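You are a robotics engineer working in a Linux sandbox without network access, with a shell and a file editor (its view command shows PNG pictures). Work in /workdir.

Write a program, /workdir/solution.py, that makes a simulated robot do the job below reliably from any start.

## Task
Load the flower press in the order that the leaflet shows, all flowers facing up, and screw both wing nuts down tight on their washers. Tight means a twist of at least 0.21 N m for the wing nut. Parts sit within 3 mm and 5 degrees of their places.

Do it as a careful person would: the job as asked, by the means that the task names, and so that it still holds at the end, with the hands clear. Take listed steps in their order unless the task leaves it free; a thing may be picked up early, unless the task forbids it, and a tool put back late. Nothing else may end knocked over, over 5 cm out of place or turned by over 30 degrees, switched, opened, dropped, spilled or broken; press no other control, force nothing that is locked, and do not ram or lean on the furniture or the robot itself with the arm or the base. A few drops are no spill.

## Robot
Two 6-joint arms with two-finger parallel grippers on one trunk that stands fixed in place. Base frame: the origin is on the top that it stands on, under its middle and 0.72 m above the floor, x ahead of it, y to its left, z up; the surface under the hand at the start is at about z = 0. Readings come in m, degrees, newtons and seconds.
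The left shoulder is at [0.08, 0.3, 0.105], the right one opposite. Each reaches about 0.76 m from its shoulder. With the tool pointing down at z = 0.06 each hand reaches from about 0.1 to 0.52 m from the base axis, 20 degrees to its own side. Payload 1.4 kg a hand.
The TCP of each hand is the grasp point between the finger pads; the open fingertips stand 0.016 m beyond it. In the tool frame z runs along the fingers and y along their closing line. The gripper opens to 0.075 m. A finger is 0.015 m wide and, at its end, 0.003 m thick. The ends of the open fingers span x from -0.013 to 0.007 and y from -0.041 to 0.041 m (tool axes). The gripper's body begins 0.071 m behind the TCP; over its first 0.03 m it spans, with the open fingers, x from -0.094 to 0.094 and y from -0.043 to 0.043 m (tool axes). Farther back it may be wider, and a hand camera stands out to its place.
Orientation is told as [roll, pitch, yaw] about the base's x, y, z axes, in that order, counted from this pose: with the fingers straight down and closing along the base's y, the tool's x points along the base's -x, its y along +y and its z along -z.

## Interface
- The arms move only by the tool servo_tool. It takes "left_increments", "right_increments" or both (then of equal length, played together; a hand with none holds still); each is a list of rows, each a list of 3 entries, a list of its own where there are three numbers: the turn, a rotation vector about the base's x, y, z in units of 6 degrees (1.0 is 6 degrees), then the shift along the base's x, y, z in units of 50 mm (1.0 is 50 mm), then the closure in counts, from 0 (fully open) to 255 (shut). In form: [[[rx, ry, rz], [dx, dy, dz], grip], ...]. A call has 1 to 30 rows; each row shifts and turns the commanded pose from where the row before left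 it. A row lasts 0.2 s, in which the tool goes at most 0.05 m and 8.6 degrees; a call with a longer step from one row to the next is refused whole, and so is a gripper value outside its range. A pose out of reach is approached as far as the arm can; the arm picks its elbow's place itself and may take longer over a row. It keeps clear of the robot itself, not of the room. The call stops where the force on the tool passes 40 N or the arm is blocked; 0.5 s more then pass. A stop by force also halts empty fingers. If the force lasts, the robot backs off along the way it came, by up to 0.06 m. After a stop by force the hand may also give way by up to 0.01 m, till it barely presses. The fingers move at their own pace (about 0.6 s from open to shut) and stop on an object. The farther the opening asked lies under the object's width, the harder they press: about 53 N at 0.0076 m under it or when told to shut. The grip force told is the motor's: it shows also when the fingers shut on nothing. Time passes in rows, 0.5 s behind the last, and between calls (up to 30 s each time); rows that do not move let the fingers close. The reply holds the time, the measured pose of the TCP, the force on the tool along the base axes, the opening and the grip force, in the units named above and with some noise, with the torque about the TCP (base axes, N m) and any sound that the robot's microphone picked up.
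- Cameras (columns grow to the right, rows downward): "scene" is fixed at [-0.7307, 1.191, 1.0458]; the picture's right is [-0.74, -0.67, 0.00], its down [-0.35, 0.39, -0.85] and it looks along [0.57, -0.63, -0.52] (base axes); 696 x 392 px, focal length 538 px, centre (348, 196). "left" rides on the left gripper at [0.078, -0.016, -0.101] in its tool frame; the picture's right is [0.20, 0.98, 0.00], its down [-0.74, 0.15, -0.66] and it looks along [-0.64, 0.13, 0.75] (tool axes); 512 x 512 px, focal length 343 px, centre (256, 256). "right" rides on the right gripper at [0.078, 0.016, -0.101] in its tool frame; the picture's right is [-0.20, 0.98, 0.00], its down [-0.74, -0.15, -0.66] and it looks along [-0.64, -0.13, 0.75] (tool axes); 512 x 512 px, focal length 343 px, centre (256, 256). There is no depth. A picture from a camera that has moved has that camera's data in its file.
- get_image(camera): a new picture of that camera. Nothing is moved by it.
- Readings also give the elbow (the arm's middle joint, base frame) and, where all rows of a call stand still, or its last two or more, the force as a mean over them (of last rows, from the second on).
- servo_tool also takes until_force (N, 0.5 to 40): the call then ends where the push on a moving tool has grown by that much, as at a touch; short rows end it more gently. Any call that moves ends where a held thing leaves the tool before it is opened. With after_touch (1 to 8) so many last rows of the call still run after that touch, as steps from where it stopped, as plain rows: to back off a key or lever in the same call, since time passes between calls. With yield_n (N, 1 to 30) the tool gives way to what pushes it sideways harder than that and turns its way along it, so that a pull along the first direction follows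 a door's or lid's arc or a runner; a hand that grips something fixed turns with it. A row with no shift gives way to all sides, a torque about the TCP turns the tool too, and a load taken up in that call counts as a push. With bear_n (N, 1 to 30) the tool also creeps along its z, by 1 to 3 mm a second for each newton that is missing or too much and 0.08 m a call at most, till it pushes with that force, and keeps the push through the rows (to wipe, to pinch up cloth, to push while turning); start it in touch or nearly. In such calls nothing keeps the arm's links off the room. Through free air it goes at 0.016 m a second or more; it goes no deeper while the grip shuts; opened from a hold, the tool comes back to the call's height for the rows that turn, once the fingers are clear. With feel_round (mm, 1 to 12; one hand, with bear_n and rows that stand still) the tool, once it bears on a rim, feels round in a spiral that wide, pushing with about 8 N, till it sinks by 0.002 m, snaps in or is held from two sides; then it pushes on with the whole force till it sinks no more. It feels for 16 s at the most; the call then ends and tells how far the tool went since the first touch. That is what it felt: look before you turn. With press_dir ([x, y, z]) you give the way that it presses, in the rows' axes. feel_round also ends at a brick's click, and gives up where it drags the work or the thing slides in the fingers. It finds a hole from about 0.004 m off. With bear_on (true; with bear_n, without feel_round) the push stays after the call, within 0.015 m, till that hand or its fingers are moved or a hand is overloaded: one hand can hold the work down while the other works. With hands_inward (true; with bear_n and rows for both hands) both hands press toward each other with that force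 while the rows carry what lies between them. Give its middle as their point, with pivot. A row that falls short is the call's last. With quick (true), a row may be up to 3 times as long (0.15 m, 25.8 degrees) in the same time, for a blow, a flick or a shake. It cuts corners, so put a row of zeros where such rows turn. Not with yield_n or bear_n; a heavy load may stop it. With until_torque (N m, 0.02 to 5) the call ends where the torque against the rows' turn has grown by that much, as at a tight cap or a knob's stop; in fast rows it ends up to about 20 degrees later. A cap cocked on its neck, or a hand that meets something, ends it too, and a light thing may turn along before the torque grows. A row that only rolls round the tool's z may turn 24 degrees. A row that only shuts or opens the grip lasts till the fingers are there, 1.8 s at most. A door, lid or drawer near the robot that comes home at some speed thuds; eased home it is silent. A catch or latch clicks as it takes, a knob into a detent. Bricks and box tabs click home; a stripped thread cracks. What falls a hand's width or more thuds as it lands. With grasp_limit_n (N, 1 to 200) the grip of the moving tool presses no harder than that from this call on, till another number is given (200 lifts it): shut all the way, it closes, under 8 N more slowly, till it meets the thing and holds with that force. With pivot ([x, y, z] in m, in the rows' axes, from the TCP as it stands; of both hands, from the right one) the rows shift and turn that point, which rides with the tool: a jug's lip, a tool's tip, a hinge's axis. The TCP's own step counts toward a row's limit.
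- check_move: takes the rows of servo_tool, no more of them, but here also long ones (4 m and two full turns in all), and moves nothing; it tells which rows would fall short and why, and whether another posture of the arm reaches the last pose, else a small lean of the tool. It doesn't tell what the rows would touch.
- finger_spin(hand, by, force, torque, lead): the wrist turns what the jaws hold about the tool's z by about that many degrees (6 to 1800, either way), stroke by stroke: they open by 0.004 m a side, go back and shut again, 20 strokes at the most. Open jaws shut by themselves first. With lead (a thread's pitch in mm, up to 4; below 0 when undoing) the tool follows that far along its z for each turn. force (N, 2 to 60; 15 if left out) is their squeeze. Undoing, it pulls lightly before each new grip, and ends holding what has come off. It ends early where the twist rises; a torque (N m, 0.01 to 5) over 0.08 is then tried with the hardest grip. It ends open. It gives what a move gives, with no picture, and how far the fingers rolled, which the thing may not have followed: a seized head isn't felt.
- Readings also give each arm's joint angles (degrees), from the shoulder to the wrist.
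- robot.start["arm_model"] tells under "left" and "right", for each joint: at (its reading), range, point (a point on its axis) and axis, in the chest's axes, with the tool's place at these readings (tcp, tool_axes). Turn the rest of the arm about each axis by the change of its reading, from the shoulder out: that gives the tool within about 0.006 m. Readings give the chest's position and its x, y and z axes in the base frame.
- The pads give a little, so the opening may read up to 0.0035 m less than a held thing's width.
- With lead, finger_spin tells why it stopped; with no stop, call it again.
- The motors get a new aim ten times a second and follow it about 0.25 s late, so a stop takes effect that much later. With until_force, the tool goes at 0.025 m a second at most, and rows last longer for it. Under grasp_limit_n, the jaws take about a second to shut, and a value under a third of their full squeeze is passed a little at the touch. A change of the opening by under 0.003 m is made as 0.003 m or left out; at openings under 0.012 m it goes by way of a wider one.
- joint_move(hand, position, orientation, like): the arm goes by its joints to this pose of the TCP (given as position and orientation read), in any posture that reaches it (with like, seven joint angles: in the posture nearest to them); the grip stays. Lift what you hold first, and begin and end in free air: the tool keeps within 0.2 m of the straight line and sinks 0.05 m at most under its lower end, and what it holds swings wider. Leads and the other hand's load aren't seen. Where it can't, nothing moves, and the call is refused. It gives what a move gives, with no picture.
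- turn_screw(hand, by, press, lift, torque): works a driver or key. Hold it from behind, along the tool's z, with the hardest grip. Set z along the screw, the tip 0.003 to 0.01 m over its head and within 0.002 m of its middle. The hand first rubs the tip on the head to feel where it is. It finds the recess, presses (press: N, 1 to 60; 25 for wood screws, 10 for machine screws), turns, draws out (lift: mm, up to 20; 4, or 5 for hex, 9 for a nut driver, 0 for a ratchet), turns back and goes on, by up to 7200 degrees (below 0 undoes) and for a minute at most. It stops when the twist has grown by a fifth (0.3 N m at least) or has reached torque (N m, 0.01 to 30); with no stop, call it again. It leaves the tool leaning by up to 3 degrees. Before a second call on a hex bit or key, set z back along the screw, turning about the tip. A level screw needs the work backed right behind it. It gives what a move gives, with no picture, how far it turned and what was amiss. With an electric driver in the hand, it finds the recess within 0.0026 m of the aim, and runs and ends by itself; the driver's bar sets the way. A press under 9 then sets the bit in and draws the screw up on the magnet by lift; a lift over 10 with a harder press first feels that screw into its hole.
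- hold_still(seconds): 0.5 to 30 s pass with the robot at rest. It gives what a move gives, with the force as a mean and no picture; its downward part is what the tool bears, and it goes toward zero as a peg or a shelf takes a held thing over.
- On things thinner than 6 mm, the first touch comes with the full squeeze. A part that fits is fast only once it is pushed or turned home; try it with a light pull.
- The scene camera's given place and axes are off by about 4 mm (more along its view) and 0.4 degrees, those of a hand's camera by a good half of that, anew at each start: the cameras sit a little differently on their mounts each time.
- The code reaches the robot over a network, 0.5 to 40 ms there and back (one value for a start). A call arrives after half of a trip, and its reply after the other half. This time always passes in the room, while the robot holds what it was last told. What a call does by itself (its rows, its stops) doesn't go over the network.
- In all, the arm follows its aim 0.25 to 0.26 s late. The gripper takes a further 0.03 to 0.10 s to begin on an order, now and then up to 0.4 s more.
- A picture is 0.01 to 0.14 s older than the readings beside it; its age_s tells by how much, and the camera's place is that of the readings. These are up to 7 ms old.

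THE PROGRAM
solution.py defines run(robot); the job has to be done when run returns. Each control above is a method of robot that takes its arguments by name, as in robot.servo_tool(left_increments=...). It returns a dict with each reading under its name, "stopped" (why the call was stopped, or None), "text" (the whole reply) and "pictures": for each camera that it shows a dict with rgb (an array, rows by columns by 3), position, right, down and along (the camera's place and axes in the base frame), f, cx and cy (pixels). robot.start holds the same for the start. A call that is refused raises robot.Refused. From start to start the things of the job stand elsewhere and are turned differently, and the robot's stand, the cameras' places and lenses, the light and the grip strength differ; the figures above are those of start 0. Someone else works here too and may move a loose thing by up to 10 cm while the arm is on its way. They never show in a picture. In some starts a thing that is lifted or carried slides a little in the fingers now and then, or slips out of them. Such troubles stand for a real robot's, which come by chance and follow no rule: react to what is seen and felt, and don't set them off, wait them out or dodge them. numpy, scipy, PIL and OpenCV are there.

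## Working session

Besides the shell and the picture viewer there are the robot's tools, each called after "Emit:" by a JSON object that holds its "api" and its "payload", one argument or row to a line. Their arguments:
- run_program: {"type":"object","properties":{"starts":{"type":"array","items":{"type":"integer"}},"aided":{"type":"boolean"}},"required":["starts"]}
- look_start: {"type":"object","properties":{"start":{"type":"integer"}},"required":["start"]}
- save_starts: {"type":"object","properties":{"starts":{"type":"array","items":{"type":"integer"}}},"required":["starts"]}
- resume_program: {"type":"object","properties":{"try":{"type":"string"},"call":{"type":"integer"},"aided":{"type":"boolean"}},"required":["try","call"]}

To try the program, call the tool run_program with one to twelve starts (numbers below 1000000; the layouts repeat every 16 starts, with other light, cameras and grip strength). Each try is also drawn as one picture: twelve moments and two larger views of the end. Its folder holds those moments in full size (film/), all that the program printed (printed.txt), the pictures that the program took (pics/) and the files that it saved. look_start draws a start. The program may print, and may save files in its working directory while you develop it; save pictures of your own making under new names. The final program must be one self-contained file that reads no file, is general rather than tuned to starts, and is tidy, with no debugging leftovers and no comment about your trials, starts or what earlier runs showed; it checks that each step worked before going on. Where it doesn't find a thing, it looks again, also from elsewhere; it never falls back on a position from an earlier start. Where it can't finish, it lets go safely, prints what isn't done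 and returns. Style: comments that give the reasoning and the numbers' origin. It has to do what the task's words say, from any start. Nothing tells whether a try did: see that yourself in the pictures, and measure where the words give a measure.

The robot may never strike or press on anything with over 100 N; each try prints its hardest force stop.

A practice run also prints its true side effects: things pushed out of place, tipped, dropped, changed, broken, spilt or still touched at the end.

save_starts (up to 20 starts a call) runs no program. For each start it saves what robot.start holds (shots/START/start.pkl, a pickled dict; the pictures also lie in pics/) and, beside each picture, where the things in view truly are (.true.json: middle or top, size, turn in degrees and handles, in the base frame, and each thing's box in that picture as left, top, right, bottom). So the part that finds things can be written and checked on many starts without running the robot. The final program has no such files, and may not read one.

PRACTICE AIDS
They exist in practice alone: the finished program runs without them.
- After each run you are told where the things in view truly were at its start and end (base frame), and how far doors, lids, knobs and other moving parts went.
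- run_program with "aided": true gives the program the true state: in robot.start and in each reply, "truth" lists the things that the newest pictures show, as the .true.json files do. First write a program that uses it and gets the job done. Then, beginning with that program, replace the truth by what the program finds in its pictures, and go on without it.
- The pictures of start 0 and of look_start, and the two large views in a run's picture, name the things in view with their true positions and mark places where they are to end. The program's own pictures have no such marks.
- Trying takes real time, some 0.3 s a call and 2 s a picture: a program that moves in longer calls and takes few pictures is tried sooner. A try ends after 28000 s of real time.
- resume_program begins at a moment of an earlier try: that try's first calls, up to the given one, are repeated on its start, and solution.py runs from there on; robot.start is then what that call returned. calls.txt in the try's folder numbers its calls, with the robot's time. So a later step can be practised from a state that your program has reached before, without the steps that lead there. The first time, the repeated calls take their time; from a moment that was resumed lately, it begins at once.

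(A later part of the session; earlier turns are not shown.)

```bash
cd /workdir/dev; cat p5_parts.py p5s_find.py
```

```text
# ---------------------------------------------------------------------------
# The parts, and the ways to take them
# ---------------------------------------------------------------------------

HARDEST = 200                    # as a grip limit, this lifts the limit
OPEN_HAND = hand_points(MAX_OPENING)
FINGER_ROOM = 0.012              # the open fingers stand this much wider than the part


class Grip:
    """A point of a part between the pads, which close along a line of it (both in the part's frame).
    depths: how far the fingertips should reach past the point, and how far they must."""

    def __init__(self, part, point, closing, pitch, depths, widths=None):
        self.part, self.point, self.closing, self.pitch, self.depths = part, point, closing, pitch, depths
        self.exact = widths is None  # whether the part stays as it lies when the fingers close
        # The pads give by up to 3.5 mm, and a part that is gripped a little askew reads wider.
        self.widths = widths or (part.width - 3.5 * MM, part.width + 2.5 * MM)
        self.opening = self.widths[1] - 2.5 * MM + FINGER_ROOM
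        self.hand = hand_points(np.mean(self.widths), self.opening)

    def tool(self, relief, pose=None):
        """The tool's pose, as deep as the things around allow; None if that is not deep enough."""
        pose = self.part.pose if pose is None else pose
        point, closing = carry(pose, self.point), pose[:3, :3] @ self.closing
        if not self.exact:
            closing = unit(closing * [1, 1, 0])
        down = unit(closing[2] * closing - EZ)
        tool = (frame(np.c_[np.cross(closing, down), closing, down], point) @ turn(EY, -self.pitch)
                @ shift(0, 0, self.depths[0] - TIP))
        tool = shift(0, 0, max(0, -relief.clearance(tool, self.hand))) @ tool
        return tool if TIP - carry(inverse(tool), point)[2] > self.depths[1] else None


class Part:
    """A loose part. pose is where it was last seen; in_hand is its pose in the tool's frame."""
    # How far off a pose may be when it is looked at again (degrees, metres), for the fits.
    spread = (2, 3, 3, 4 * MM, 4 * MM, 3 * MM)
    reaches = (10, 6, 4, 2.5, 1.5)
    slip = (3, 4, 3, 3 * MM, 3 * MM, 3 * MM)   # likewise, in the hand

    def __init__(self, name, shape, width, squeeze, holes):
        self.name, self.shape = name, shape
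        self.width, self.squeeze = width, squeeze   # between the fingers, and their force in N
        self.holes = np.array(holes, float)         # where the bolts enter it
        self.pose = self.in_hand = self.grip = self.support = self.merit = None

    def seen(self, fit, view):
        """Takes a fit as its pose. Its merit is the greater, the more of it showed and the nearer."""
        self.pose, self.support = fit.pose, fit.support
        self.merit = fit.support ** 2 * fit.count / np.linalg.norm(fit.pose[:3, 3] - view.eye)
        return self

    def corners(self, pose=None):
        return carry(self.pose if pose is None else pose, np.vstack(self.shape.pieces))

    def is_at(self, pose):
        """Whether something seen at this pose is this same part."""
        return np.linalg.norm(pose[:2, 3] - self.pose[:2, 3]) < 0.018

    def underside(self, pose):
        return self.corners(pose)

    def resting(self, pose, relief, gap=0.0):
        """The pose raised or lowered till the part is gap above what lies under it."""
        points = self.underside(pose)
        return shift(0, 0, gap - (points[:, 2] - relief.under(points)).min()) @ pose

    def refit(self, views, guess=None):
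        """The best fit within a centimetre or so of a guess."""
        guess = self.pose if guess is None else guess
        guesses = [shift(x * MM, y * MM, 0) @ guess for x in (0, -6, 6) for y in (0, -6, 6)]
        return best_fit(self.shape, guesses, views, self.spread, self.reaches, 0.55)


class Strip(Part):
    """A pad, a blotter or the lid. It is held by its long edges, so nothing touches the flowers."""
    FACE = np.array([[x, y, 0] for x in np.arange(-99, 100, 3) for y in np.arange(-26, 27, 4)
                     if np.hypot(abs(x) - HOLE_SPAN / MM, y) > 8]) * MM   # points all over it, except at the holes

    def __init__(self, name):
        # The gentlest grips that keep them from turning in the fingers; far too little to buckle a sheet.
        shape, width, self.thickness, squeeze = {"pad": (SHEET, 0.054, 0.004, 8), "lid": (BOARD, 0.056, 0.010, 25)
                                                 }.get(name, (SHEET, 0.054, 0.002, 5))
        super().__init__(name, shape, width, squeeze, [[x, 0, -self.thickness] for x in (-HOLE_SPAN, HOLE_SPAN)])

    def is_at(self, pose):
        seen = inverse(self.pose) @ pose
        return abs(seen[0, 3]) < 0.1 and abs(seen[1, 3]) < 0.025 and abs(seen[1, 0]) < 0.2

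    def underside(self, pose):
        return carry(pose, self.FACE - self.thickness * EZ)

    def lies_on(self, pose):
        """Whether some of it is above a strip at that pose."""
        points = carry(inverse(pose) @ self.pose, self.FACE)
        above = points[(np.abs(points[:, :2]) < [HALF_LENGTH, 0.028]).all(1), 2]
        return len(above) > 5 and above.mean() > 0

    def grips(self):
        """Near its middle, so that it hangs level, and with both holes in the camera's view.
        The first ones bring it onto the press the way round that the leaflet draws."""
        depths = (min(self.thickness + 3 * MM, 10 * MM), 0.0)
        return [Grip(self, way * x * EX, way * EY, pitch, depths) for way in (1, -1)
                for pitch in (15, 28, 0) for x in (-0.018, 0.0, -0.036, 0.018)]


class Washer(Part):
    spread = (1, 1, 0, 3 * MM, 3 * MM, 0.2 * MM)   # it lies flat, at a height that is known
    reaches = (6, 4, 2.5, 1.5)
    slip = (4, 4, 0, 2 * MM, 2 * MM, MM)
    thickness = WASHER_THICKNESS

    def __init__(self):
        super().__init__("washer", WASHER, 0.018, HARDEST, [[0, 0, -WASHER_THICKNESS]])

    def grips(self):
        return [Grip(self, np.zeros(3), self.pose[:3, :3].T @ turn(EZ, yaw)[:3, 1], pitch, (3.2 * MM, 0.0))
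                for pitch in (0, 20, 40, -25) for yaw in (-90, 90, -60, 60, -120, 120, -30, 30, 0, -150, 150, 180)]


class Nut(Part):
    """A wing nut. It is handled by the tips of its wings, and by its hub where they can't be reached."""
    TILTS = (117, 97, 133, 149)      # of its bore: lying on the flat, or partly on the mat's edge
    spread = (6, 4, 6, 3 * MM, 3 * MM, 2 * MM)
    reaches = (6, 4, 4, 2.5, 1.5)
    slip = (6, 2, 2, 0.5 * MM, 2 * MM, 2 * MM)

    def __init__(self):
        super().__init__("wing nut", NUT, 2 * WING_TIP[0], HARDEST, [[0, 0, 0]])
        self.free_twists = []        # what the wrist felt while the nut still ran freely on its bolt
        self.tight = False

    @property
    def tilt(self):
        return angle_between(self.pose[:3, 2], EZ)

    @property
    def wings(self):
        return heading(self.pose[:3, 0])

    def wing_grips(self, pitches):
        """The fingertips stay 5 mm above its seat, so that they clear the washer."""
        return [Grip(self, WING_TIP[1] * EZ, way * EX, pitch, (WING_TIP[1] - 5 * MM, 0.5 * MM))
                for pitch in pitches for way in (1, -1)]

    def useful_grips(self, pose):
        """The grips by which it can be screwed on, or else stood up, from this pose.
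        For that, the hand leans as far toward the wings as the table allows. On the raised lid it can lean the
        other way by 45 degrees (fingers' backs down) or 60 (camera down). From the tilt that is left, the
        nut falls onto its seat by itself if that is under 47 degrees; 35 leaves a margin."""
        tilt, grips = angle_between(pose[:3, 2], EZ), []
        if tilt < 20:
            return self.wing_grips([0])
        for grip in self.wing_grips((40, 35, 30, 25, 20, -30, -25, -20, -15, -10)):
            camera_side = np.cross(pose[:3, :3] @ grip.closing, -EZ) @ pose[:3, 2]
            left = tilt - abs(grip.pitch) - (45 if grip.pitch > 0 else 60)
            if camera_side * grip.pitch > 0 and left < 36:
                grips.append((left, grip))
        return [grip for _, grip in sorted(grips, key=lambda entry: entry[0])]

    def grips(self):
        """Any grip that will do to move it, the most upright first."""
        across = self.pose[:3, :3].T @ unit(np.cross(EZ, self.pose[:3, 0]))
        along = self.pose[:3, :3].T @ unit(self.pose[:3, 0] * [1, 1, 0])
        grips = []
        for pitch in (0, 15, -15, 30, -30, 42):
            grips += self.wing_grips([pitch])
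            grips += [Grip(self, 5 * MM * EZ, way * unit(across + skew * along), pitch, (5 * MM, -1.0 * MM),
                           (5 * MM, 24 * MM)) for skew in (0, 0.45, -0.45) for way in (1, -1)]
        return grips


# ---------------------------------------------------------------------------
# Finding the parts anywhere in a picture
# ---------------------------------------------------------------------------

class TopView:
    """What a picture shows of a level plane, seen from straight above. Rows go along x."""

    def __init__(self, view, height, cell, reach=0.36):
        self.cell = cell
        middle = view.on_plane([256, 170], height)[:2]
        middle = view.eye[:2] + (middle - view.eye[:2]) / max(1, np.linalg.norm(middle - view.eye[:2]) / 0.15)
        steps = np.arange(-reach, reach, cell)
        self.spots = np.stack(np.broadcast_arrays(middle[0] + steps[:, None], middle[1] + steps, height), -1)
        pixels = view.project(self.spots)
        self.seen = view.shows(pixels) & (np.linalg.norm(self.spots - view.eye, axis=-1) < 0.42)
        rows, cols = (np.flatnonzero(self.seen.any(axis)) for axis in (1, 0))
        box = np.s_[rows.min(initial=len(steps) - 2):rows.max(initial=1) + 1,
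                    cols.min(initial=len(steps) - 2):cols.max(initial=1) + 1]
        self.spots, self.seen = self.spots[box], self.seen[box]
        self.level = np.log(np.nan_to_num(sample(view.smooth, pixels[box])) + 20)
        self.slopes = np.stack([cv2.Sobel(self.level, -1, *order) / 8 for order in ((0, 1), (1, 0))], -1)

    def edges(self, normal):
        """From 0 to 1: how clearly there is an edge across this direction."""
        across = np.linalg.norm(self.slopes @ normal, axis=-1)
        along = np.linalg.norm(self.slopes @ [-normal[1], normal[0]], axis=-1)
        excess = np.maximum(across - 2 * along, 0)
        return (excess / (excess + 0.06) * grown(self.seen, -1)).astype(np.float32)

    def mean(self, values, points):
        """For each cell, the mean of values at these offsets from it; less where few of them are seen."""
        cells = np.round(np.asarray(points)[:, :2] / self.cell).astype(int)
        size = np.abs(cells).max()
        kernel = np.zeros((2 * size + 1,) * 2, np.float32)
        np.add.at(kernel, tuple((cells + size).T), 1)
        total, count = (cv2.filter2D(layer.astype(np.float32), -1, kernel, borderType=cv2.BORDER_CONSTANT)
                        for layer in (values, self.seen))
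        return np.maximum(total, 0) / (count + 0.2 * len(cells))

    def peaks(self, score, least, apart):
        """The cells of the best scores, best first."""
        top = cv2.dilate(score, np.ones((2 * int(apart / self.cell) + 1,) * 2, np.uint8))
        return sorted(zip(*np.nonzero((score >= top) & (score > least))), key=lambda cell: -score[cell])


def print_on(view, pose):
    """Which strip lies at pose with its print up, and its pose with the blossoms toward +y. The three
    large blossoms are compared with the ground beside them, so the light's colour drops out."""
    bunches = np.array([-43.5, 0, 43.5])[:, None, None] * EX
    petals = (bunches + ring(4, 0, count=12) + 11.5 * EY) * MM
    ground = (bunches + np.array([[x, y, 0] for x in (-17, 17) for y in (12, 16, 20)])) * MM
    found = []
    for way in (pose, pose @ turn(EZ, 180)):
        pixels = [view.project(carry(way, points)) for points in (petals, ground)]
        shown = view.shows(pixels[0]).all(1) & view.shows(pixels[1]).all(1)
        if not shown.any():
            return None, pose
        petal, paper = (np.median(sample(view.smooth, some[shown]), axis=1) + 5 for some in pixels)
        found.append((np.log(paper / petal).mean(0), way))
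    absorbed, way = max(found, key=lambda entry: np.linalg.norm(entry[0]))
    if np.linalg.norm(absorbed) < 0.15:
        return "pad", pose
    return "lid" if absorbed.sum() < 0 else max(BLOTTERS, key=lambda name: BLOTTERS[name] @ absorbed), way


def looks_like_strip(view, pose):
    """A strip has an even, not blue margin, and dark holes wherever they are in view."""
    def levels(points):
        pixels = view.project(carry(pose, points))
        return np.log(sample(view.smooth, pixels[view.shows(pixels)]) + 20)

    margin = levels([[x, y, 0] for x in np.arange(-0.095, 0.096, 0.01) for y in (-0.024, 0.024)])
    holes = [(levels(ring(1.5 * MM, 0, x, 6)), levels(ring(7 * MM, 0, x, 12))) for x in (-HOLE_SPAN, HOLE_SPAN)]
    contrasts = [np.median(around[:, 0]) - np.median(inside[:, 0]) for inside, around in holes
                 if len(inside) + len(around) > 15]
    if len(margin) < 15 or not contrasts:
        return False
    tints = margin - margin.mean(1, keepdims=True)
    return min(contrasts) > 0.3 and np.percentile(np.linalg.norm(tints - np.median(tints, 0), axis=1), 80) < 0.2


def find_strips(view, relief, height):
    """The strips in a picture: rectangles of their size with at least one end in view."""
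    top = TopView(view, height, 2 * MM)
    sides = [[[x, y, 0] for x in np.arange(-0.095, 0.096, 0.005)] for y in (-0.0275, 0.0275)]
    ends = [[x, y, 0] for x in (-0.1, 0.1) for y in np.arange(-0.024, 0.025, 0.003)]
    widen = np.ones((3, 3), np.uint8)   # the strip may lie 10 mm above or below the plane
    score, yaws = np.zeros(top.seen.shape, np.float32), np.zeros(top.seen.shape)
    for yaw in range(-90, 90, 3):
        way = turn(EZ, yaw)
        along, across = (cv2.dilate(top.edges(way[:2, axis]), widen) for axis in (0, 1))
        joint = np.cbrt(np.prod([top.mean(edges, carry(way, points))
                                 for points, edges in ((sides[0], across), (sides[1], across), (ends, along))], 0))
        yaws[joint > score], score = yaw, np.maximum(score, joint)
    found = []
    for cell in top.peaks(score, 0.4, 0.02)[:8]:
        guess = shift(top.spots[cell]) @ turn(EZ, yaws[cell])
        if any(strip.is_at(guess) for strip in found):
            continue
        rough = Fit(SHEET, guess, [view], (3, 3, 3, 4 * MM, 4 * MM, 8 * MM), (10, 8, 6, 4, 2.5, 1.5))
        name, pose = print_on(view, rough.pose)
        if name:
            strip = Strip(name)
            # From afar its height shows poorly: most likely it lies level on what is under it.
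            fit = Fit(strip.shape, pose, [view], strip.spread, strip.reaches)
            level = strip.resting(shift(pose[:3, 3]) @ turn(EZ, heading(pose[:3, 0])), relief)
            level[:3, 3] = view.on_plane(view.project(pose[:3, 3]), level[2, 3])
            level = Fit(strip.shape, level, [view], (0.2, 0.2, 3, 4 * MM, 4 * MM, 0.2 * MM), strip.reaches)
            fit = level if level.support > fit.support - 0.08 else fit
            afloat = fit.pose[2, 3] - strip.resting(fit.pose, relief)[2, 3] > 0.012
            if fit.support > 0.45 and not afloat and looks_like_strip(view, fit.pose):
                found.append(strip.seen(fit, view))
    return found


def find_washers(view, relief, height):
    """The washers in a picture: round edges of their size, with a grey face and a hole in the middle."""
    top = TopView(view, height, MM, 0.3)
    edges = {angle: cv2.dilate(top.edges(turn(EZ, angle)[:2, 0]), np.ones((2, 2), np.uint8))
             for angle in range(0, 180, 15)}
    # Lying lower or higher than the plane, it looks smaller or larger in it.
    score = np.max([np.mean([top.mean(edge, carry(turn(EZ, angle), [[radius, 0, 0], [-radius, 0, 0]]))
                             for angle, edge in edges.items()], 0) for radius in (8 * MM, 9 * MM, 10.5 * MM)], 0)
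    found = []
    for cell in top.peaks(score, 0.3, 0.01)[:8]:
        washer, pixel = Washer(), view.project(top.spots[cell])
        guess = shift(relief.met(view, pixel, washer.thickness))
        fit = Fit(washer.shape, guess, [view], washer.spread, washer.reaches)
        pixels = view.project(carry(fit.pose, ring(6.2 * MM, 0)))
        face = np.median(np.log(sample(view.smooth, pixels) + 20), 0)
        if fit.support > 0.5 and view.shows(pixels).all() and np.ptp(face) < 0.3:
            found.append(washer.seen(fit, view))
    return found


def find_nuts(view, relief, height, views=None, around=None):
    """The wing nuts in a picture, or those around one spot, each fitted to all of views.
    They are the only small things that are yellower than what surrounds them."""
    top = TopView(view, height, MM, 0.3)
    yellow = np.where(top.seen, top.level[..., 1] - top.level[..., 2], 9).astype(np.float32)
    ground = cv2.morphologyEx(yellow, cv2.MORPH_OPEN, cv2.getStructuringElement(cv2.MORPH_ELLIPSE, (23, 23)))
    brass = np.clip((yellow - ground - 0.12) / 0.15, 0, 1) * top.seen * (yellow > 0.3)
    score = cv2.GaussianBlur(brass, (0, 0), 7)
    if around is not None:
        score *= np.linalg.norm(top.spots - around, axis=-1) < 0.025
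    found = []
    for cell in top.peaks(score, 0.18, 0.012)[:6]:
        nut, middle = Nut(), relief.met(view, view.project(top.spots[cell]), 7 * MM)
        near = cv2.getRectSubPix(brass, (71, 71), (float(cell[1]), float(cell[0])))
        matches = []
        for tilt in (0,) + Nut.TILTS:
            for yaw in range(0, 360 if tilt else 180, 15):
                pose = nut.resting(shift(middle) @ turn(EZ, yaw) @ turn(EX, tilt) @ shift(0, 0, -8 * MM), relief)
                shadow = np.zeros((49, 49), np.float32)
                for loop in NUT.hulls(view, pose):
                    cells = (view.on_plane(view.project(loop), height) - top.spots[cell])[:, 1::-1] / MM + 24
                    cv2.fillConvexPoly(shadow, np.round(cells).astype(np.int32), 1)
                overlap = 2 * cv2.matchTemplate(near, shadow, cv2.TM_CCORR) / (shadow.sum() + near.sum())
                step = np.array(np.unravel_index(overlap.argmax(), overlap.shape)) - 11
                matches.append((overlap.max(), shift(step * MM, 0) @ pose))
        matches.sort(key=lambda match: -match[0])
        if matches[0][0] > (0.5 if around is None else 0.3):
            fit = best_fit(NUT, [pose for _, pose in matches[:8 if around is None else 20]], views or [view],
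                           nut.spread, nut.reaches)
            if fit.support > 0.42:
                found.append(nut.seen(fit, view))
    return found
```

```bash
cd /workdir/dev; cat p6_job.py
```

```text
# ---------------------------------------------------------------------------
# The workplace: what is where, and taking and laying down any part
# ---------------------------------------------------------------------------

# Where an arm first looks at the mat: x, y, z, yaw and pitch for the left one, mirrored for the right.
# The postures differ widely, so that each joint's error shows, and together they cover the arm's racks.
TOUR = ((-0.04, 0.10, 0.12, -45, 10), (-0.05, 0.20, 0.13, -5, 10), (-0.06, 0.33, 0.13, -10, 10),
        (-0.04, 0.27, 0.11, -60, 10), (-0.07, 0.24, 0.11, 25, 15), (0.00, 0.14, 0.11, -95, 10),
        (-0.04, 0.15, 0.10, -130, 0), (-0.02, 0.38, 0.11, -40, 20))
STRIPS = {"pad": 4, "pink": 1, "yellow": 1, "purple": 1, "lid": 1}


class Workplace:
    def __init__(self, robot):
        mat = find_mat(View(robot.start["pictures"]["scene"]))
        if mat is None:
            mat = find_mat(View(robot.get_image(camera="scene")["pictures"]["scene"]))
        if mat is None:
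            raise Trouble("the mat with the press does not show")
        self.arms = [Arm(robot, hand, mat) for hand in ("left", "right")]
        # The nearer arm works at the press. The other one brings it what it can't reach.
        self.main, self.helper = self.arms[::1 if mat[1, 3] >= 0 else -1]
        self.active = None
        self.press = turn(EZ, -90 * self.main.side)   # x along it, away from the main arm
        self.top = BASE_TOP          # of the stack
        self.fitted = []             # the washers and nuts that are on the bolts
        self.loose = []              # the parts that lie about, as far as they are known
        self.left = dict(STRIPS, **{"washer": 2, "wing nut": 2})   # how many are still to be fitted
        self.hint = np.zeros(3)      # where a part was last lost
        self.stray = None            # its name, until it has been looked for
        self.mistaken = []           # poses at which a closer look found nothing

    # -- room ----------------------------------------------------------------

    def use(self, arm):
        """Only one arm works at a time. The other waits, swung outward."""
        if arm is not self.active:
            self.park(self.arms[arm is self.arms[0]])
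            self.active = arm
        return arm

    def turn_to(self, side):
        """The wrist can't stay upright beyond 0.38 m from the shoulder, so each bolt is served by the nearer arm."""
        self.main, self.helper = sorted(self.arms, key=lambda arm: arm.distance(self.bolt(side)))

    @staticmethod
    def park(arm):
        if arm.fixes:
            arm.rise()
        arm.swing(45)

    def relief(self, without=None, loose=True):
        """What stands on the table. The raised table with the leaflet begins right behind the mat."""
        things = [block(0, 0, *MAT_HALF, MAT_TOP), block(MAT_HALF[0] + 0.3, 0, 0.3, 0.7, 1.0)]
        things += [block(x, y, 0.003, 0.023, RAIL_TOP) for x in (-0.055, 0.055) for y in RAIL_ROWS]
        things += [ring(5 * MM, PEDESTAL_TOP) + [x, y, 0] for x, y in PEDESTALS]
        things += [carry(self.press, points) for points in (
            block(0, 0, 0.106, 0.034, BASE_TOP), block(0, 0, HALF_LENGTH, 0.028, self.top),
            ring(3 * MM, BOLT_TOP, -HOLE_SPAN), ring(3 * MM, BOLT_TOP, HOLE_SPAN))]
        # The robot's own mast, in three steps, and the feet of its arms.
        own = [ring(0.050, 0.045), ring(0.042, 0.09), ring(0.025, 1.0)]
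        own += [points for arm in self.arms for points in (
            ring(0.045, 0.15) + arm.kin.points[0] * [1, 1, 0], block(*arm.kin.points[0, :2], 0.04, 0.1, 0.005))]
        things += [carry(self.main.to_mat, points) for points in own]
        return Relief(things + [part.corners() for part in self.fitted + self.loose * loose if part is not without])

    def can_go(self, arm, tool, hand, relief):
        """Whether the hand gets down to a pose: clear of its joints' ends, of things and of the robot."""
        if arm.room(tool) < JOINT_MARGIN:
            return False
        way = arm.way_up(tool)[::-1] + [tool]
        passed = [between(a, b, share) for a, b in zip(way, way[1:]) for share in (0, 0.25, 0.5, 0.75, 1)]
        return (min(relief.clearance(pose, hand) for pose in passed) > -0.1 * MM
                and min(arm.room(pose) for pose in way) > JOINT_MARGIN and self.use(arm).follows(way))

    # -- looking -------------------------------------------------------------

    def calibrate(self, arm):
        """Looks at the mat from each posture of the tour, and again until the arm's model has twice
        foretold where the grid would show to a third of a square. Returns the pictures."""
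        views, foretold, relief = [], 0, self.relief()
        self.use(arm)
        for count, (x, y, z, yaw, pitch) in enumerate(TOUR * 2):
            if foretold >= 2 and count >= len(TOUR):
                break
            goal = tool_pose((x, y * arm.side, z), yaw * arm.side, pitch)
            if self.can_go(arm, goal, OPEN_HAND, relief):
                arm.move(goal)
                view = arm.look(afresh=foretold < 2)
                if view.surprise is not None:
                    foretold += len(arm.fixes) > 2 and np.linalg.norm(view.surprise[3:]) < GRID / 3
                    views.append(view)
        if foretold < 2:
            raise Trouble(f"the {arm.hand} camera does not find its place over the mat")
        return views

    def look_at(self, spot, unlike=(), height=CARRY_HEIGHT + 5 * MM):
        """A picture of a spot from as near as may be, not from the side of the pictures in unlike."""
        relief = self.relief()
        for arm in sorted(self.arms, key=lambda arm: arm.distance(spot) - 0.1 * (arm is self.active)):
            options = []
            for yaw in range(-180, 180, 30):
                # The spot shows above the fingers or, if need be, off to one side or between them.
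                for right, down, cost in ((0, -0.42, 0), (-0.37, -0.4, 70), (0.37, -0.4, 70), (0, -0.12, 110)):
                    tool = tool_pose((0, 0, height), yaw, 10)
                    camera = tool @ arm.camera
                    ray = camera[:3, :3] @ [right, down, 1]
                    tool = shift((spot - camera[:3, 3] - ray * (spot[2] - camera[2, 3]) / ray[2])) @ tool
                    if all(angle_between(ray * [1, 1, 0], (spot - view.eye) * [1, 1, 0]) > 55 for view in unlike):
                        options.append((cost + abs(wrap(yaw - tool_yaw(arm.pose))) / 2, tool))
            for _, tool in sorted(options, key=lambda option: option[0]):
                if self.can_go(arm, tool, OPEN_HAND, relief):
                    arm.aim_opening(MAX_OPENING)
                    arm.travel(tool)
                    return arm.look()
        return None

    def on_press(self, part):
        """Whether a sighting is of something that has been fitted, or of the press's own base."""
        if isinstance(part, Strip):
            return np.abs(carry(inverse(self.press), part.pose[:3, 3])[:2]).max() < 0.012 and (
                part.pose[2, 3] < self.top + 8 * MM)
        return any(other.name == part.name and other.is_at(part.pose) for other in self.fitted)

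    def note(self, view, name, heights):
        """Adds what a picture shows of one kind of part to what is known. The better sighting counts."""
        finder = {"washer": find_washers, "wing nut": find_nuts}.get(name, find_strips)
        relief = self.relief(loose=False)
        for part in (part for height in heights for part in finder(view, relief, height)):
            same = [other for other in self.loose if other.name == part.name and (
                other.is_at(part.pose) or STRIPS.get(part.name) == 1) or type(other) is type(part) and apart(
                other.pose, part.pose) < 8 * MM]
            debug('note', part.name, sp(part.pose), round(part.support, 2), round(part.merit), len(same), self.on_press(part))
            if self.left[part.name] and not self.on_press(part) and all(part.merit > other.merit for other in same):
                self.loose = [other for other in self.loose if other not in same] + [part]

    def doubted(self, part):
        return sum(np.linalg.norm(part.pose[:2, 3] - pose[:2, 3]) < 0.012 for pose in self.mistaken)

    def known(self, name):
        """The loose parts of a name: the likeliest first, then those nearest to where one was last."""
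        return sorted((part for part in self.loose if part.name == name), key=lambda part: (
            2 * self.doubted(part) + (part.support < 0.5), np.linalg.norm(part.pose[:2, 3] - self.hint[:2])))

    def search(self, name, count):
        """Looks over the table until count parts of a name are known: outward from where a part was last,
        first the near spots, these again from another side, then likewise the far ones."""
        xs = (-0.03, -0.16) if name in STRIPS else (-0.11, -0.21, 0.04)
        spots = sorted(((x, y, 0.01) for x in xs for y in np.arange(-0.45, 0.46, 0.15)),
                       key=lambda spot: np.linalg.norm(spot - self.hint))
        near, far, earlier = [(*self.hint[:2], 0.01)] + spots[:4], spots[4:], {}
        for spot in near * 2 + far * 2:
            if sum(not self.doubted(part) for part in self.known(name)) >= count:
                break
            view = self.look_at(np.array(spot), earlier.get(spot, ()), 0.125 if name in STRIPS else 0.105)
            if view is not None:
                earlier[spot] = [view]
                # What fell near the press may lie on top of it.
                on_stack = np.linalg.norm(spot) < 0.2 and self.top > 0.025
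                self.note(view, name, [0.014, self.top + 4 * MM] if on_stack else [0.014])

    def find(self, name):
        """A loose part of this name. One that has gone astray is looked for first: it may lie on others."""
        stray, self.stray = self.stray, None
        if stray:
            self.search(stray, min(len(self.known(stray)) + 1, self.left[stray]))
        if stray != name:
            self.search(name, 1)
        if not self.known(name):
            raise Trouble(f"no {name} is to be found")
        return self.known(name)[0]

    def forget(self, part):
        self.loose = [other for other in self.loose if other is not part]
        self.hint = part.pose[:3, 3]

    def measure_press(self, view):
        """The base has a millimetre or two of play in its cradle, so the bolts are measured again and again."""
        sides = [side for side in (-1, 1) if not any(
            isinstance(part, Nut) and part.is_at(shift(self.bolt(side))) for part in self.fitted)]
        foot = self.top + 2 * MM * bool(self.fitted) + MM
        if sides:
            fit = Fit(bolts_shape(foot, sides), self.press, [view], [0, 0, 0.5, 1.5 * MM, 1.5 * MM, 0], (4, 3, 2, 1.5),
                      ignore=lambda points, pixels, view: ~view.shows(pixels) | (points[:, 2] < foot + 0.5 * MM))
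            debug('press', sp(fit.pose), round(fit.support, 2))
            if fit.support > 0.4:
                self.press = fit.pose

    def bolt(self, side):
        return carry(self.press, [side * HOLE_SPAN, 0, 0])

    def press_view(self):
        """A picture along the press, with both bolts in it."""
        arm = self.use(self.main)
        arm.travel(tool_pose((0, 0.045 * arm.side, 0.1), -90 * arm.side, 10))
        return arm.look()

    # -- taking and laying down ----------------------------------------------

    def choose(self, arm, part, grips):
        """The first of these grips that the arm can make, or None."""
        relief = self.relief(without=part)
        for grip in grips:
            tool = grip.tool(relief)
            if tool is not None and self.can_go(arm, tool, grip.hand, relief):
                debug('grip', arm.hand, part.name, grip.exact, grip.pitch, round(tool_yaw(tool)), tool[:3, 3] * 1e3, round(arm.room(tool)))
                return grip
        return None

    def straddle(self, arm, grip):
        """Brings the open fingers down beside a part. Someone may move it meanwhile, so it is looked at
        from just above, and again when the fingers are down."""
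        part, relief = grip.part, self.relief(without=grip.part)
        self.use(arm).aim_opening(grip.opening)
        goal = grip.tool(relief)
        for _ in range(5):
            arm.travel(shift(0, 0, HOVER) @ goal)
            view = arm.look()
            fit = part.refit([view])
            debug('hover', part.name, sp(fit.pose), round(fit.support, 2))
            if fit.support < 0.4 or isinstance(part, Strip) and print_on(view, fit.pose)[0] not in (None, part.name):
                self.mistaken.append(part.pose)
                raise Lost(part, "is not where it was seen")
            part.pose, before = fit.pose, goal
            goal = grip.tool(relief)
            if goal is None:
                raise Trouble(f"there is no room for the fingers beside the {part.name}")
            if apart(before, goal) < 8 * MM:
                arm.move(goal, 0.05)
                arm.settle(goal, level=1.2 * MM, height=0.6 * MM, tries=5)
                down = Fit(part.shape, part.pose, [arm.look()], part.spread, part.reaches)
                debug('down', sp(inverse(part.pose) @ down.pose), round(down.support, 2), sp(inverse(goal) @ arm.pose))
                if down.support > 0.6 * fit.support and apart(shift(part.pose[:3, 3]), shift(down.pose[:3, 3])) < 4 * MM:
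                    return
        raise Trouble(f"the fingers don't get beside the {part.name}")

    def pick(self, arm, grip):
        """Grips a part and lifts it."""
        part = grip.part
        self.straddle(arm, grip)
        arm.set_opening(0, grasp_limit_n=part.squeeze)
        debug('closed', arm.opening, arm.squeeze)
        if not (arm.holds and grip.widths[0] < arm.opening < grip.widths[1]):
            arm.set_opening(grip.opening)
            raise Lost(part, f"was missed by the {arm.hand} hand")
        part.in_hand = inverse(arm.pose) @ part.pose
        if grip.exact:
            # While it still rests on something, its height is known, and so its place in the hand shows best.
            view = arm.look()
            fit = Fit(part.shape, part.pose, [view], [0.5, 0.5, part.spread[2], 2 * MM, 2 * MM, 0.3 * MM], part.reaches)
            debug('gripped', sp(inverse(part.pose) @ fit.pose), round(fit.support, 2), sp(inverse(view.tool) @ fit.pose))
            part.in_hand = inverse(view.tool) @ fit.pose
        arm.load, part.grip = part, grip
        self.forget(part)
        arm.rise()

    def track(self, arm, needed=True):
        """Measures afresh how the part lies in the hand, since it may have slid. Returns its true pose."""
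        part, view = arm.load, arm.look()
        guess = view.tool @ part.in_hand
        fit = Fit(part.shape, guess, [view], [0.3] * 3 + [0.2 * MM] * 3, (2.5, 1.5))
        # What slips mostly turns about the line between the fingertips.
        pivot, line = carry(view.tool, (TIP - 4 * MM) * EZ), view.tool[:3, 1]
        guesses = [shift(z * MM * view.tool[:3, 2] + x * MM * view.tool[:3, 0]) @ turn(line, tilt, pivot) @ guess
                   for tilt in (0, -4, 4, -9, 9, -15, 15) for x, z in ((0, 0), (0, 3), (-5, 0), (5, 0))]
        loose = best_fit(part.shape, guesses, [view], part.slip, (8, 6, 4, 2.5, 1.5), 0.52)
        debug('track', sp(loose.pose), 'slip', sp(inverse(guess) @ loose.pose), round(loose.support, 2), round(fit.support, 2))
        if loose.support > fit.support + 0.05:
            fit = loose
        if fit.support > 0.33:
            part.in_hand = inverse(view.tool) @ fit.pose
        elif needed:
            raise Trouble(f"the {part.name} does not show in the {arm.hand} hand")
        return view.tool @ part.in_hand

    def release(self, arm):
        part, arm.load = arm.load, None
        arm.set_opening(part.grip.opening)
        arm.rise()

    def first_place(self, arm, part, in_hand, places, relief):
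        """The first of these poses of a part to which the arm can bring it, or None."""
        return next((place for place in places
                     if self.can_go(arm, place @ inverse(in_hand), part.grip.hand, relief)), None)

    def lay(self, arm, place):
        """Sets the held part down at a pose."""
        part = arm.load
        arm.travel(shift(0, 0, HOVER) @ place @ inverse(part.in_hand))
        if part.grip.exact:
            self.track(arm, needed=False)
        goal = place @ inverse(part.in_hand)
        goal = shift(0, 0, max(0, -self.relief().clearance(goal, part.grip.hand))) @ goal
        arm.move(shift(0, 0, 4 * MM) @ goal, 0.05)
        arm.move(goal, 0.03)
        arm.settle(goal, level=2 * MM, height=0.8 * MM, tries=3)
        part.pose = place
        self.loose.append(part)
        self.hint = place[:3, 3]
        self.release(arm)

    def free_places(self, part, pose):
        """Poses in which a part that lay at pose could be laid down, the nearest to the press first:
        level on an empty rack for a strip, else as it lay, turned any way, on a bare part of the mat."""
        relief = self.relief()
        if isinstance(part, Strip):
            way = turn(EZ, 180 * (pose[0, 0] < 0))
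            places = [shift(0, row, RAIL_TOP + part.thickness) @ way for row in sorted(RAIL_ROWS, key=abs)]
            return [shift(0, 0, MM) @ place for place in places
                    if part.resting(place, relief)[2, 3] < place[2, 3] + MM]
        spots = sorted(((x, y, 0) for x in (-0.085, 0, 0.08) for y in np.arange(-0.28, 0.281, 0.035)),
                       key=lambda spot: np.hypot(spot[0] + 0.05, spot[1]))
        return (part.resting(shift(spot) @ turn(EZ, yaw) @ shift(-pose[:3, 3]) @ pose, relief, MM) for spot in spots
                if relief.under(np.vstack([ring(radius * MM, 0) for radius in range(0, 27, 3)]) + spot).max() < MAT_TOP + MM
                for yaw in sorted(range(-180, 180, 30), key=abs))

    def move_part(self, arm, part, suits):
        """Has an arm lay a part down at a free place that suits. Returns whether it found a way to."""
        grip = self.choose(arm, part, part.grips())
        if grip is None:
            return False
        relief, part.grip = self.relief(without=part), grip
        place = self.first_place(arm, part, inverse(grip.tool(relief)) @ part.pose,
                                 filter(suits, self.free_places(part, part.pose)), relief)
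        if place is None:
            return False
        debug('move to', sp(place))
        self.pick(arm, grip)
        self.lay(arm, place)
        return True

    def suits_main(self, part, grips):
        """A test of a place: whether the main arm could take the part from there by one of grips(place)."""
        relief = self.relief(without=part)

        def suits(place):
            tools = (grip.tool(relief, place) for grip in grips(place))
            return any(tool is not None and min(self.main.room(pose) for pose in self.main.way_up(tool) + [tool])
                       > 2 * JOINT_MARGIN for tool in tools)
        return suits

    def clear_away(self, strip):
        """Moves a strip that is in the way to an empty rack."""
        if not any(self.move_part(arm, strip, lambda place: True) for arm in (self.main, self.helper)):
            raise Lost(strip, "is in the way, and neither hand gets at it")

    def take(self, part):
        """Takes a strip or a washer with the main arm. If it can't get at it, the other arm brings it nearer."""
        for other in [other for other in self.loose if isinstance(other, Strip) and other is not part]:
            if other.lies_on(part.pose) or other.lies_on(self.press):
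                self.clear_away(other)
        grips = part.grips()
        usual = grips[:len(grips) // 2]
        grip = self.choose(self.main, part, usual)
        if grip is None:
            if not self.move_part(self.helper, part, self.suits_main(part, lambda place: usual)):
                # The only racks that both arms reach may be taken by strips that are needed later.
                nearest = sorted((other for other in self.loose if isinstance(other, Strip)
                                  and other.pose[1, 3] * self.main.side < 0), key=lambda other: abs(other.pose[1, 3]))
                if nearest and nearest[0] is not part and self.move_part(
                        self.main, nearest[0], lambda place: place[1, 3] * self.main.side > 0):
                    self.move_part(self.helper, part, self.suits_main(part, lambda place: usual))
            grip = self.choose(self.main, part, part.grips())
        if grip is None:
            raise Lost(part, "lies where neither hand gets at it")
        self.pick(self.main, grip)

    def recover(self, trouble):
        """After a failed step: nothing in the hands, and the working arm up and out of the way."""
        print(f"Trying again: {trouble}.")
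        debug('RECOVER', trouble)
        if isinstance(trouble, Lost):
            self.forget(trouble.part)
            self.stray = trouble.part.name
        arm = self.active
        try:
            arm.rise()
            if arm.load:
                part = arm.load
                lying = arm.pose @ part.in_hand
                place = self.first_place(arm, part, part.in_hand, self.free_places(part, lying), self.relief())
                if place is None:
                    raise Trouble(f"there is no place for the {part.name}")
                self.lay(arm, place)
        except Lost as lost:
            self.recover(lost)
```

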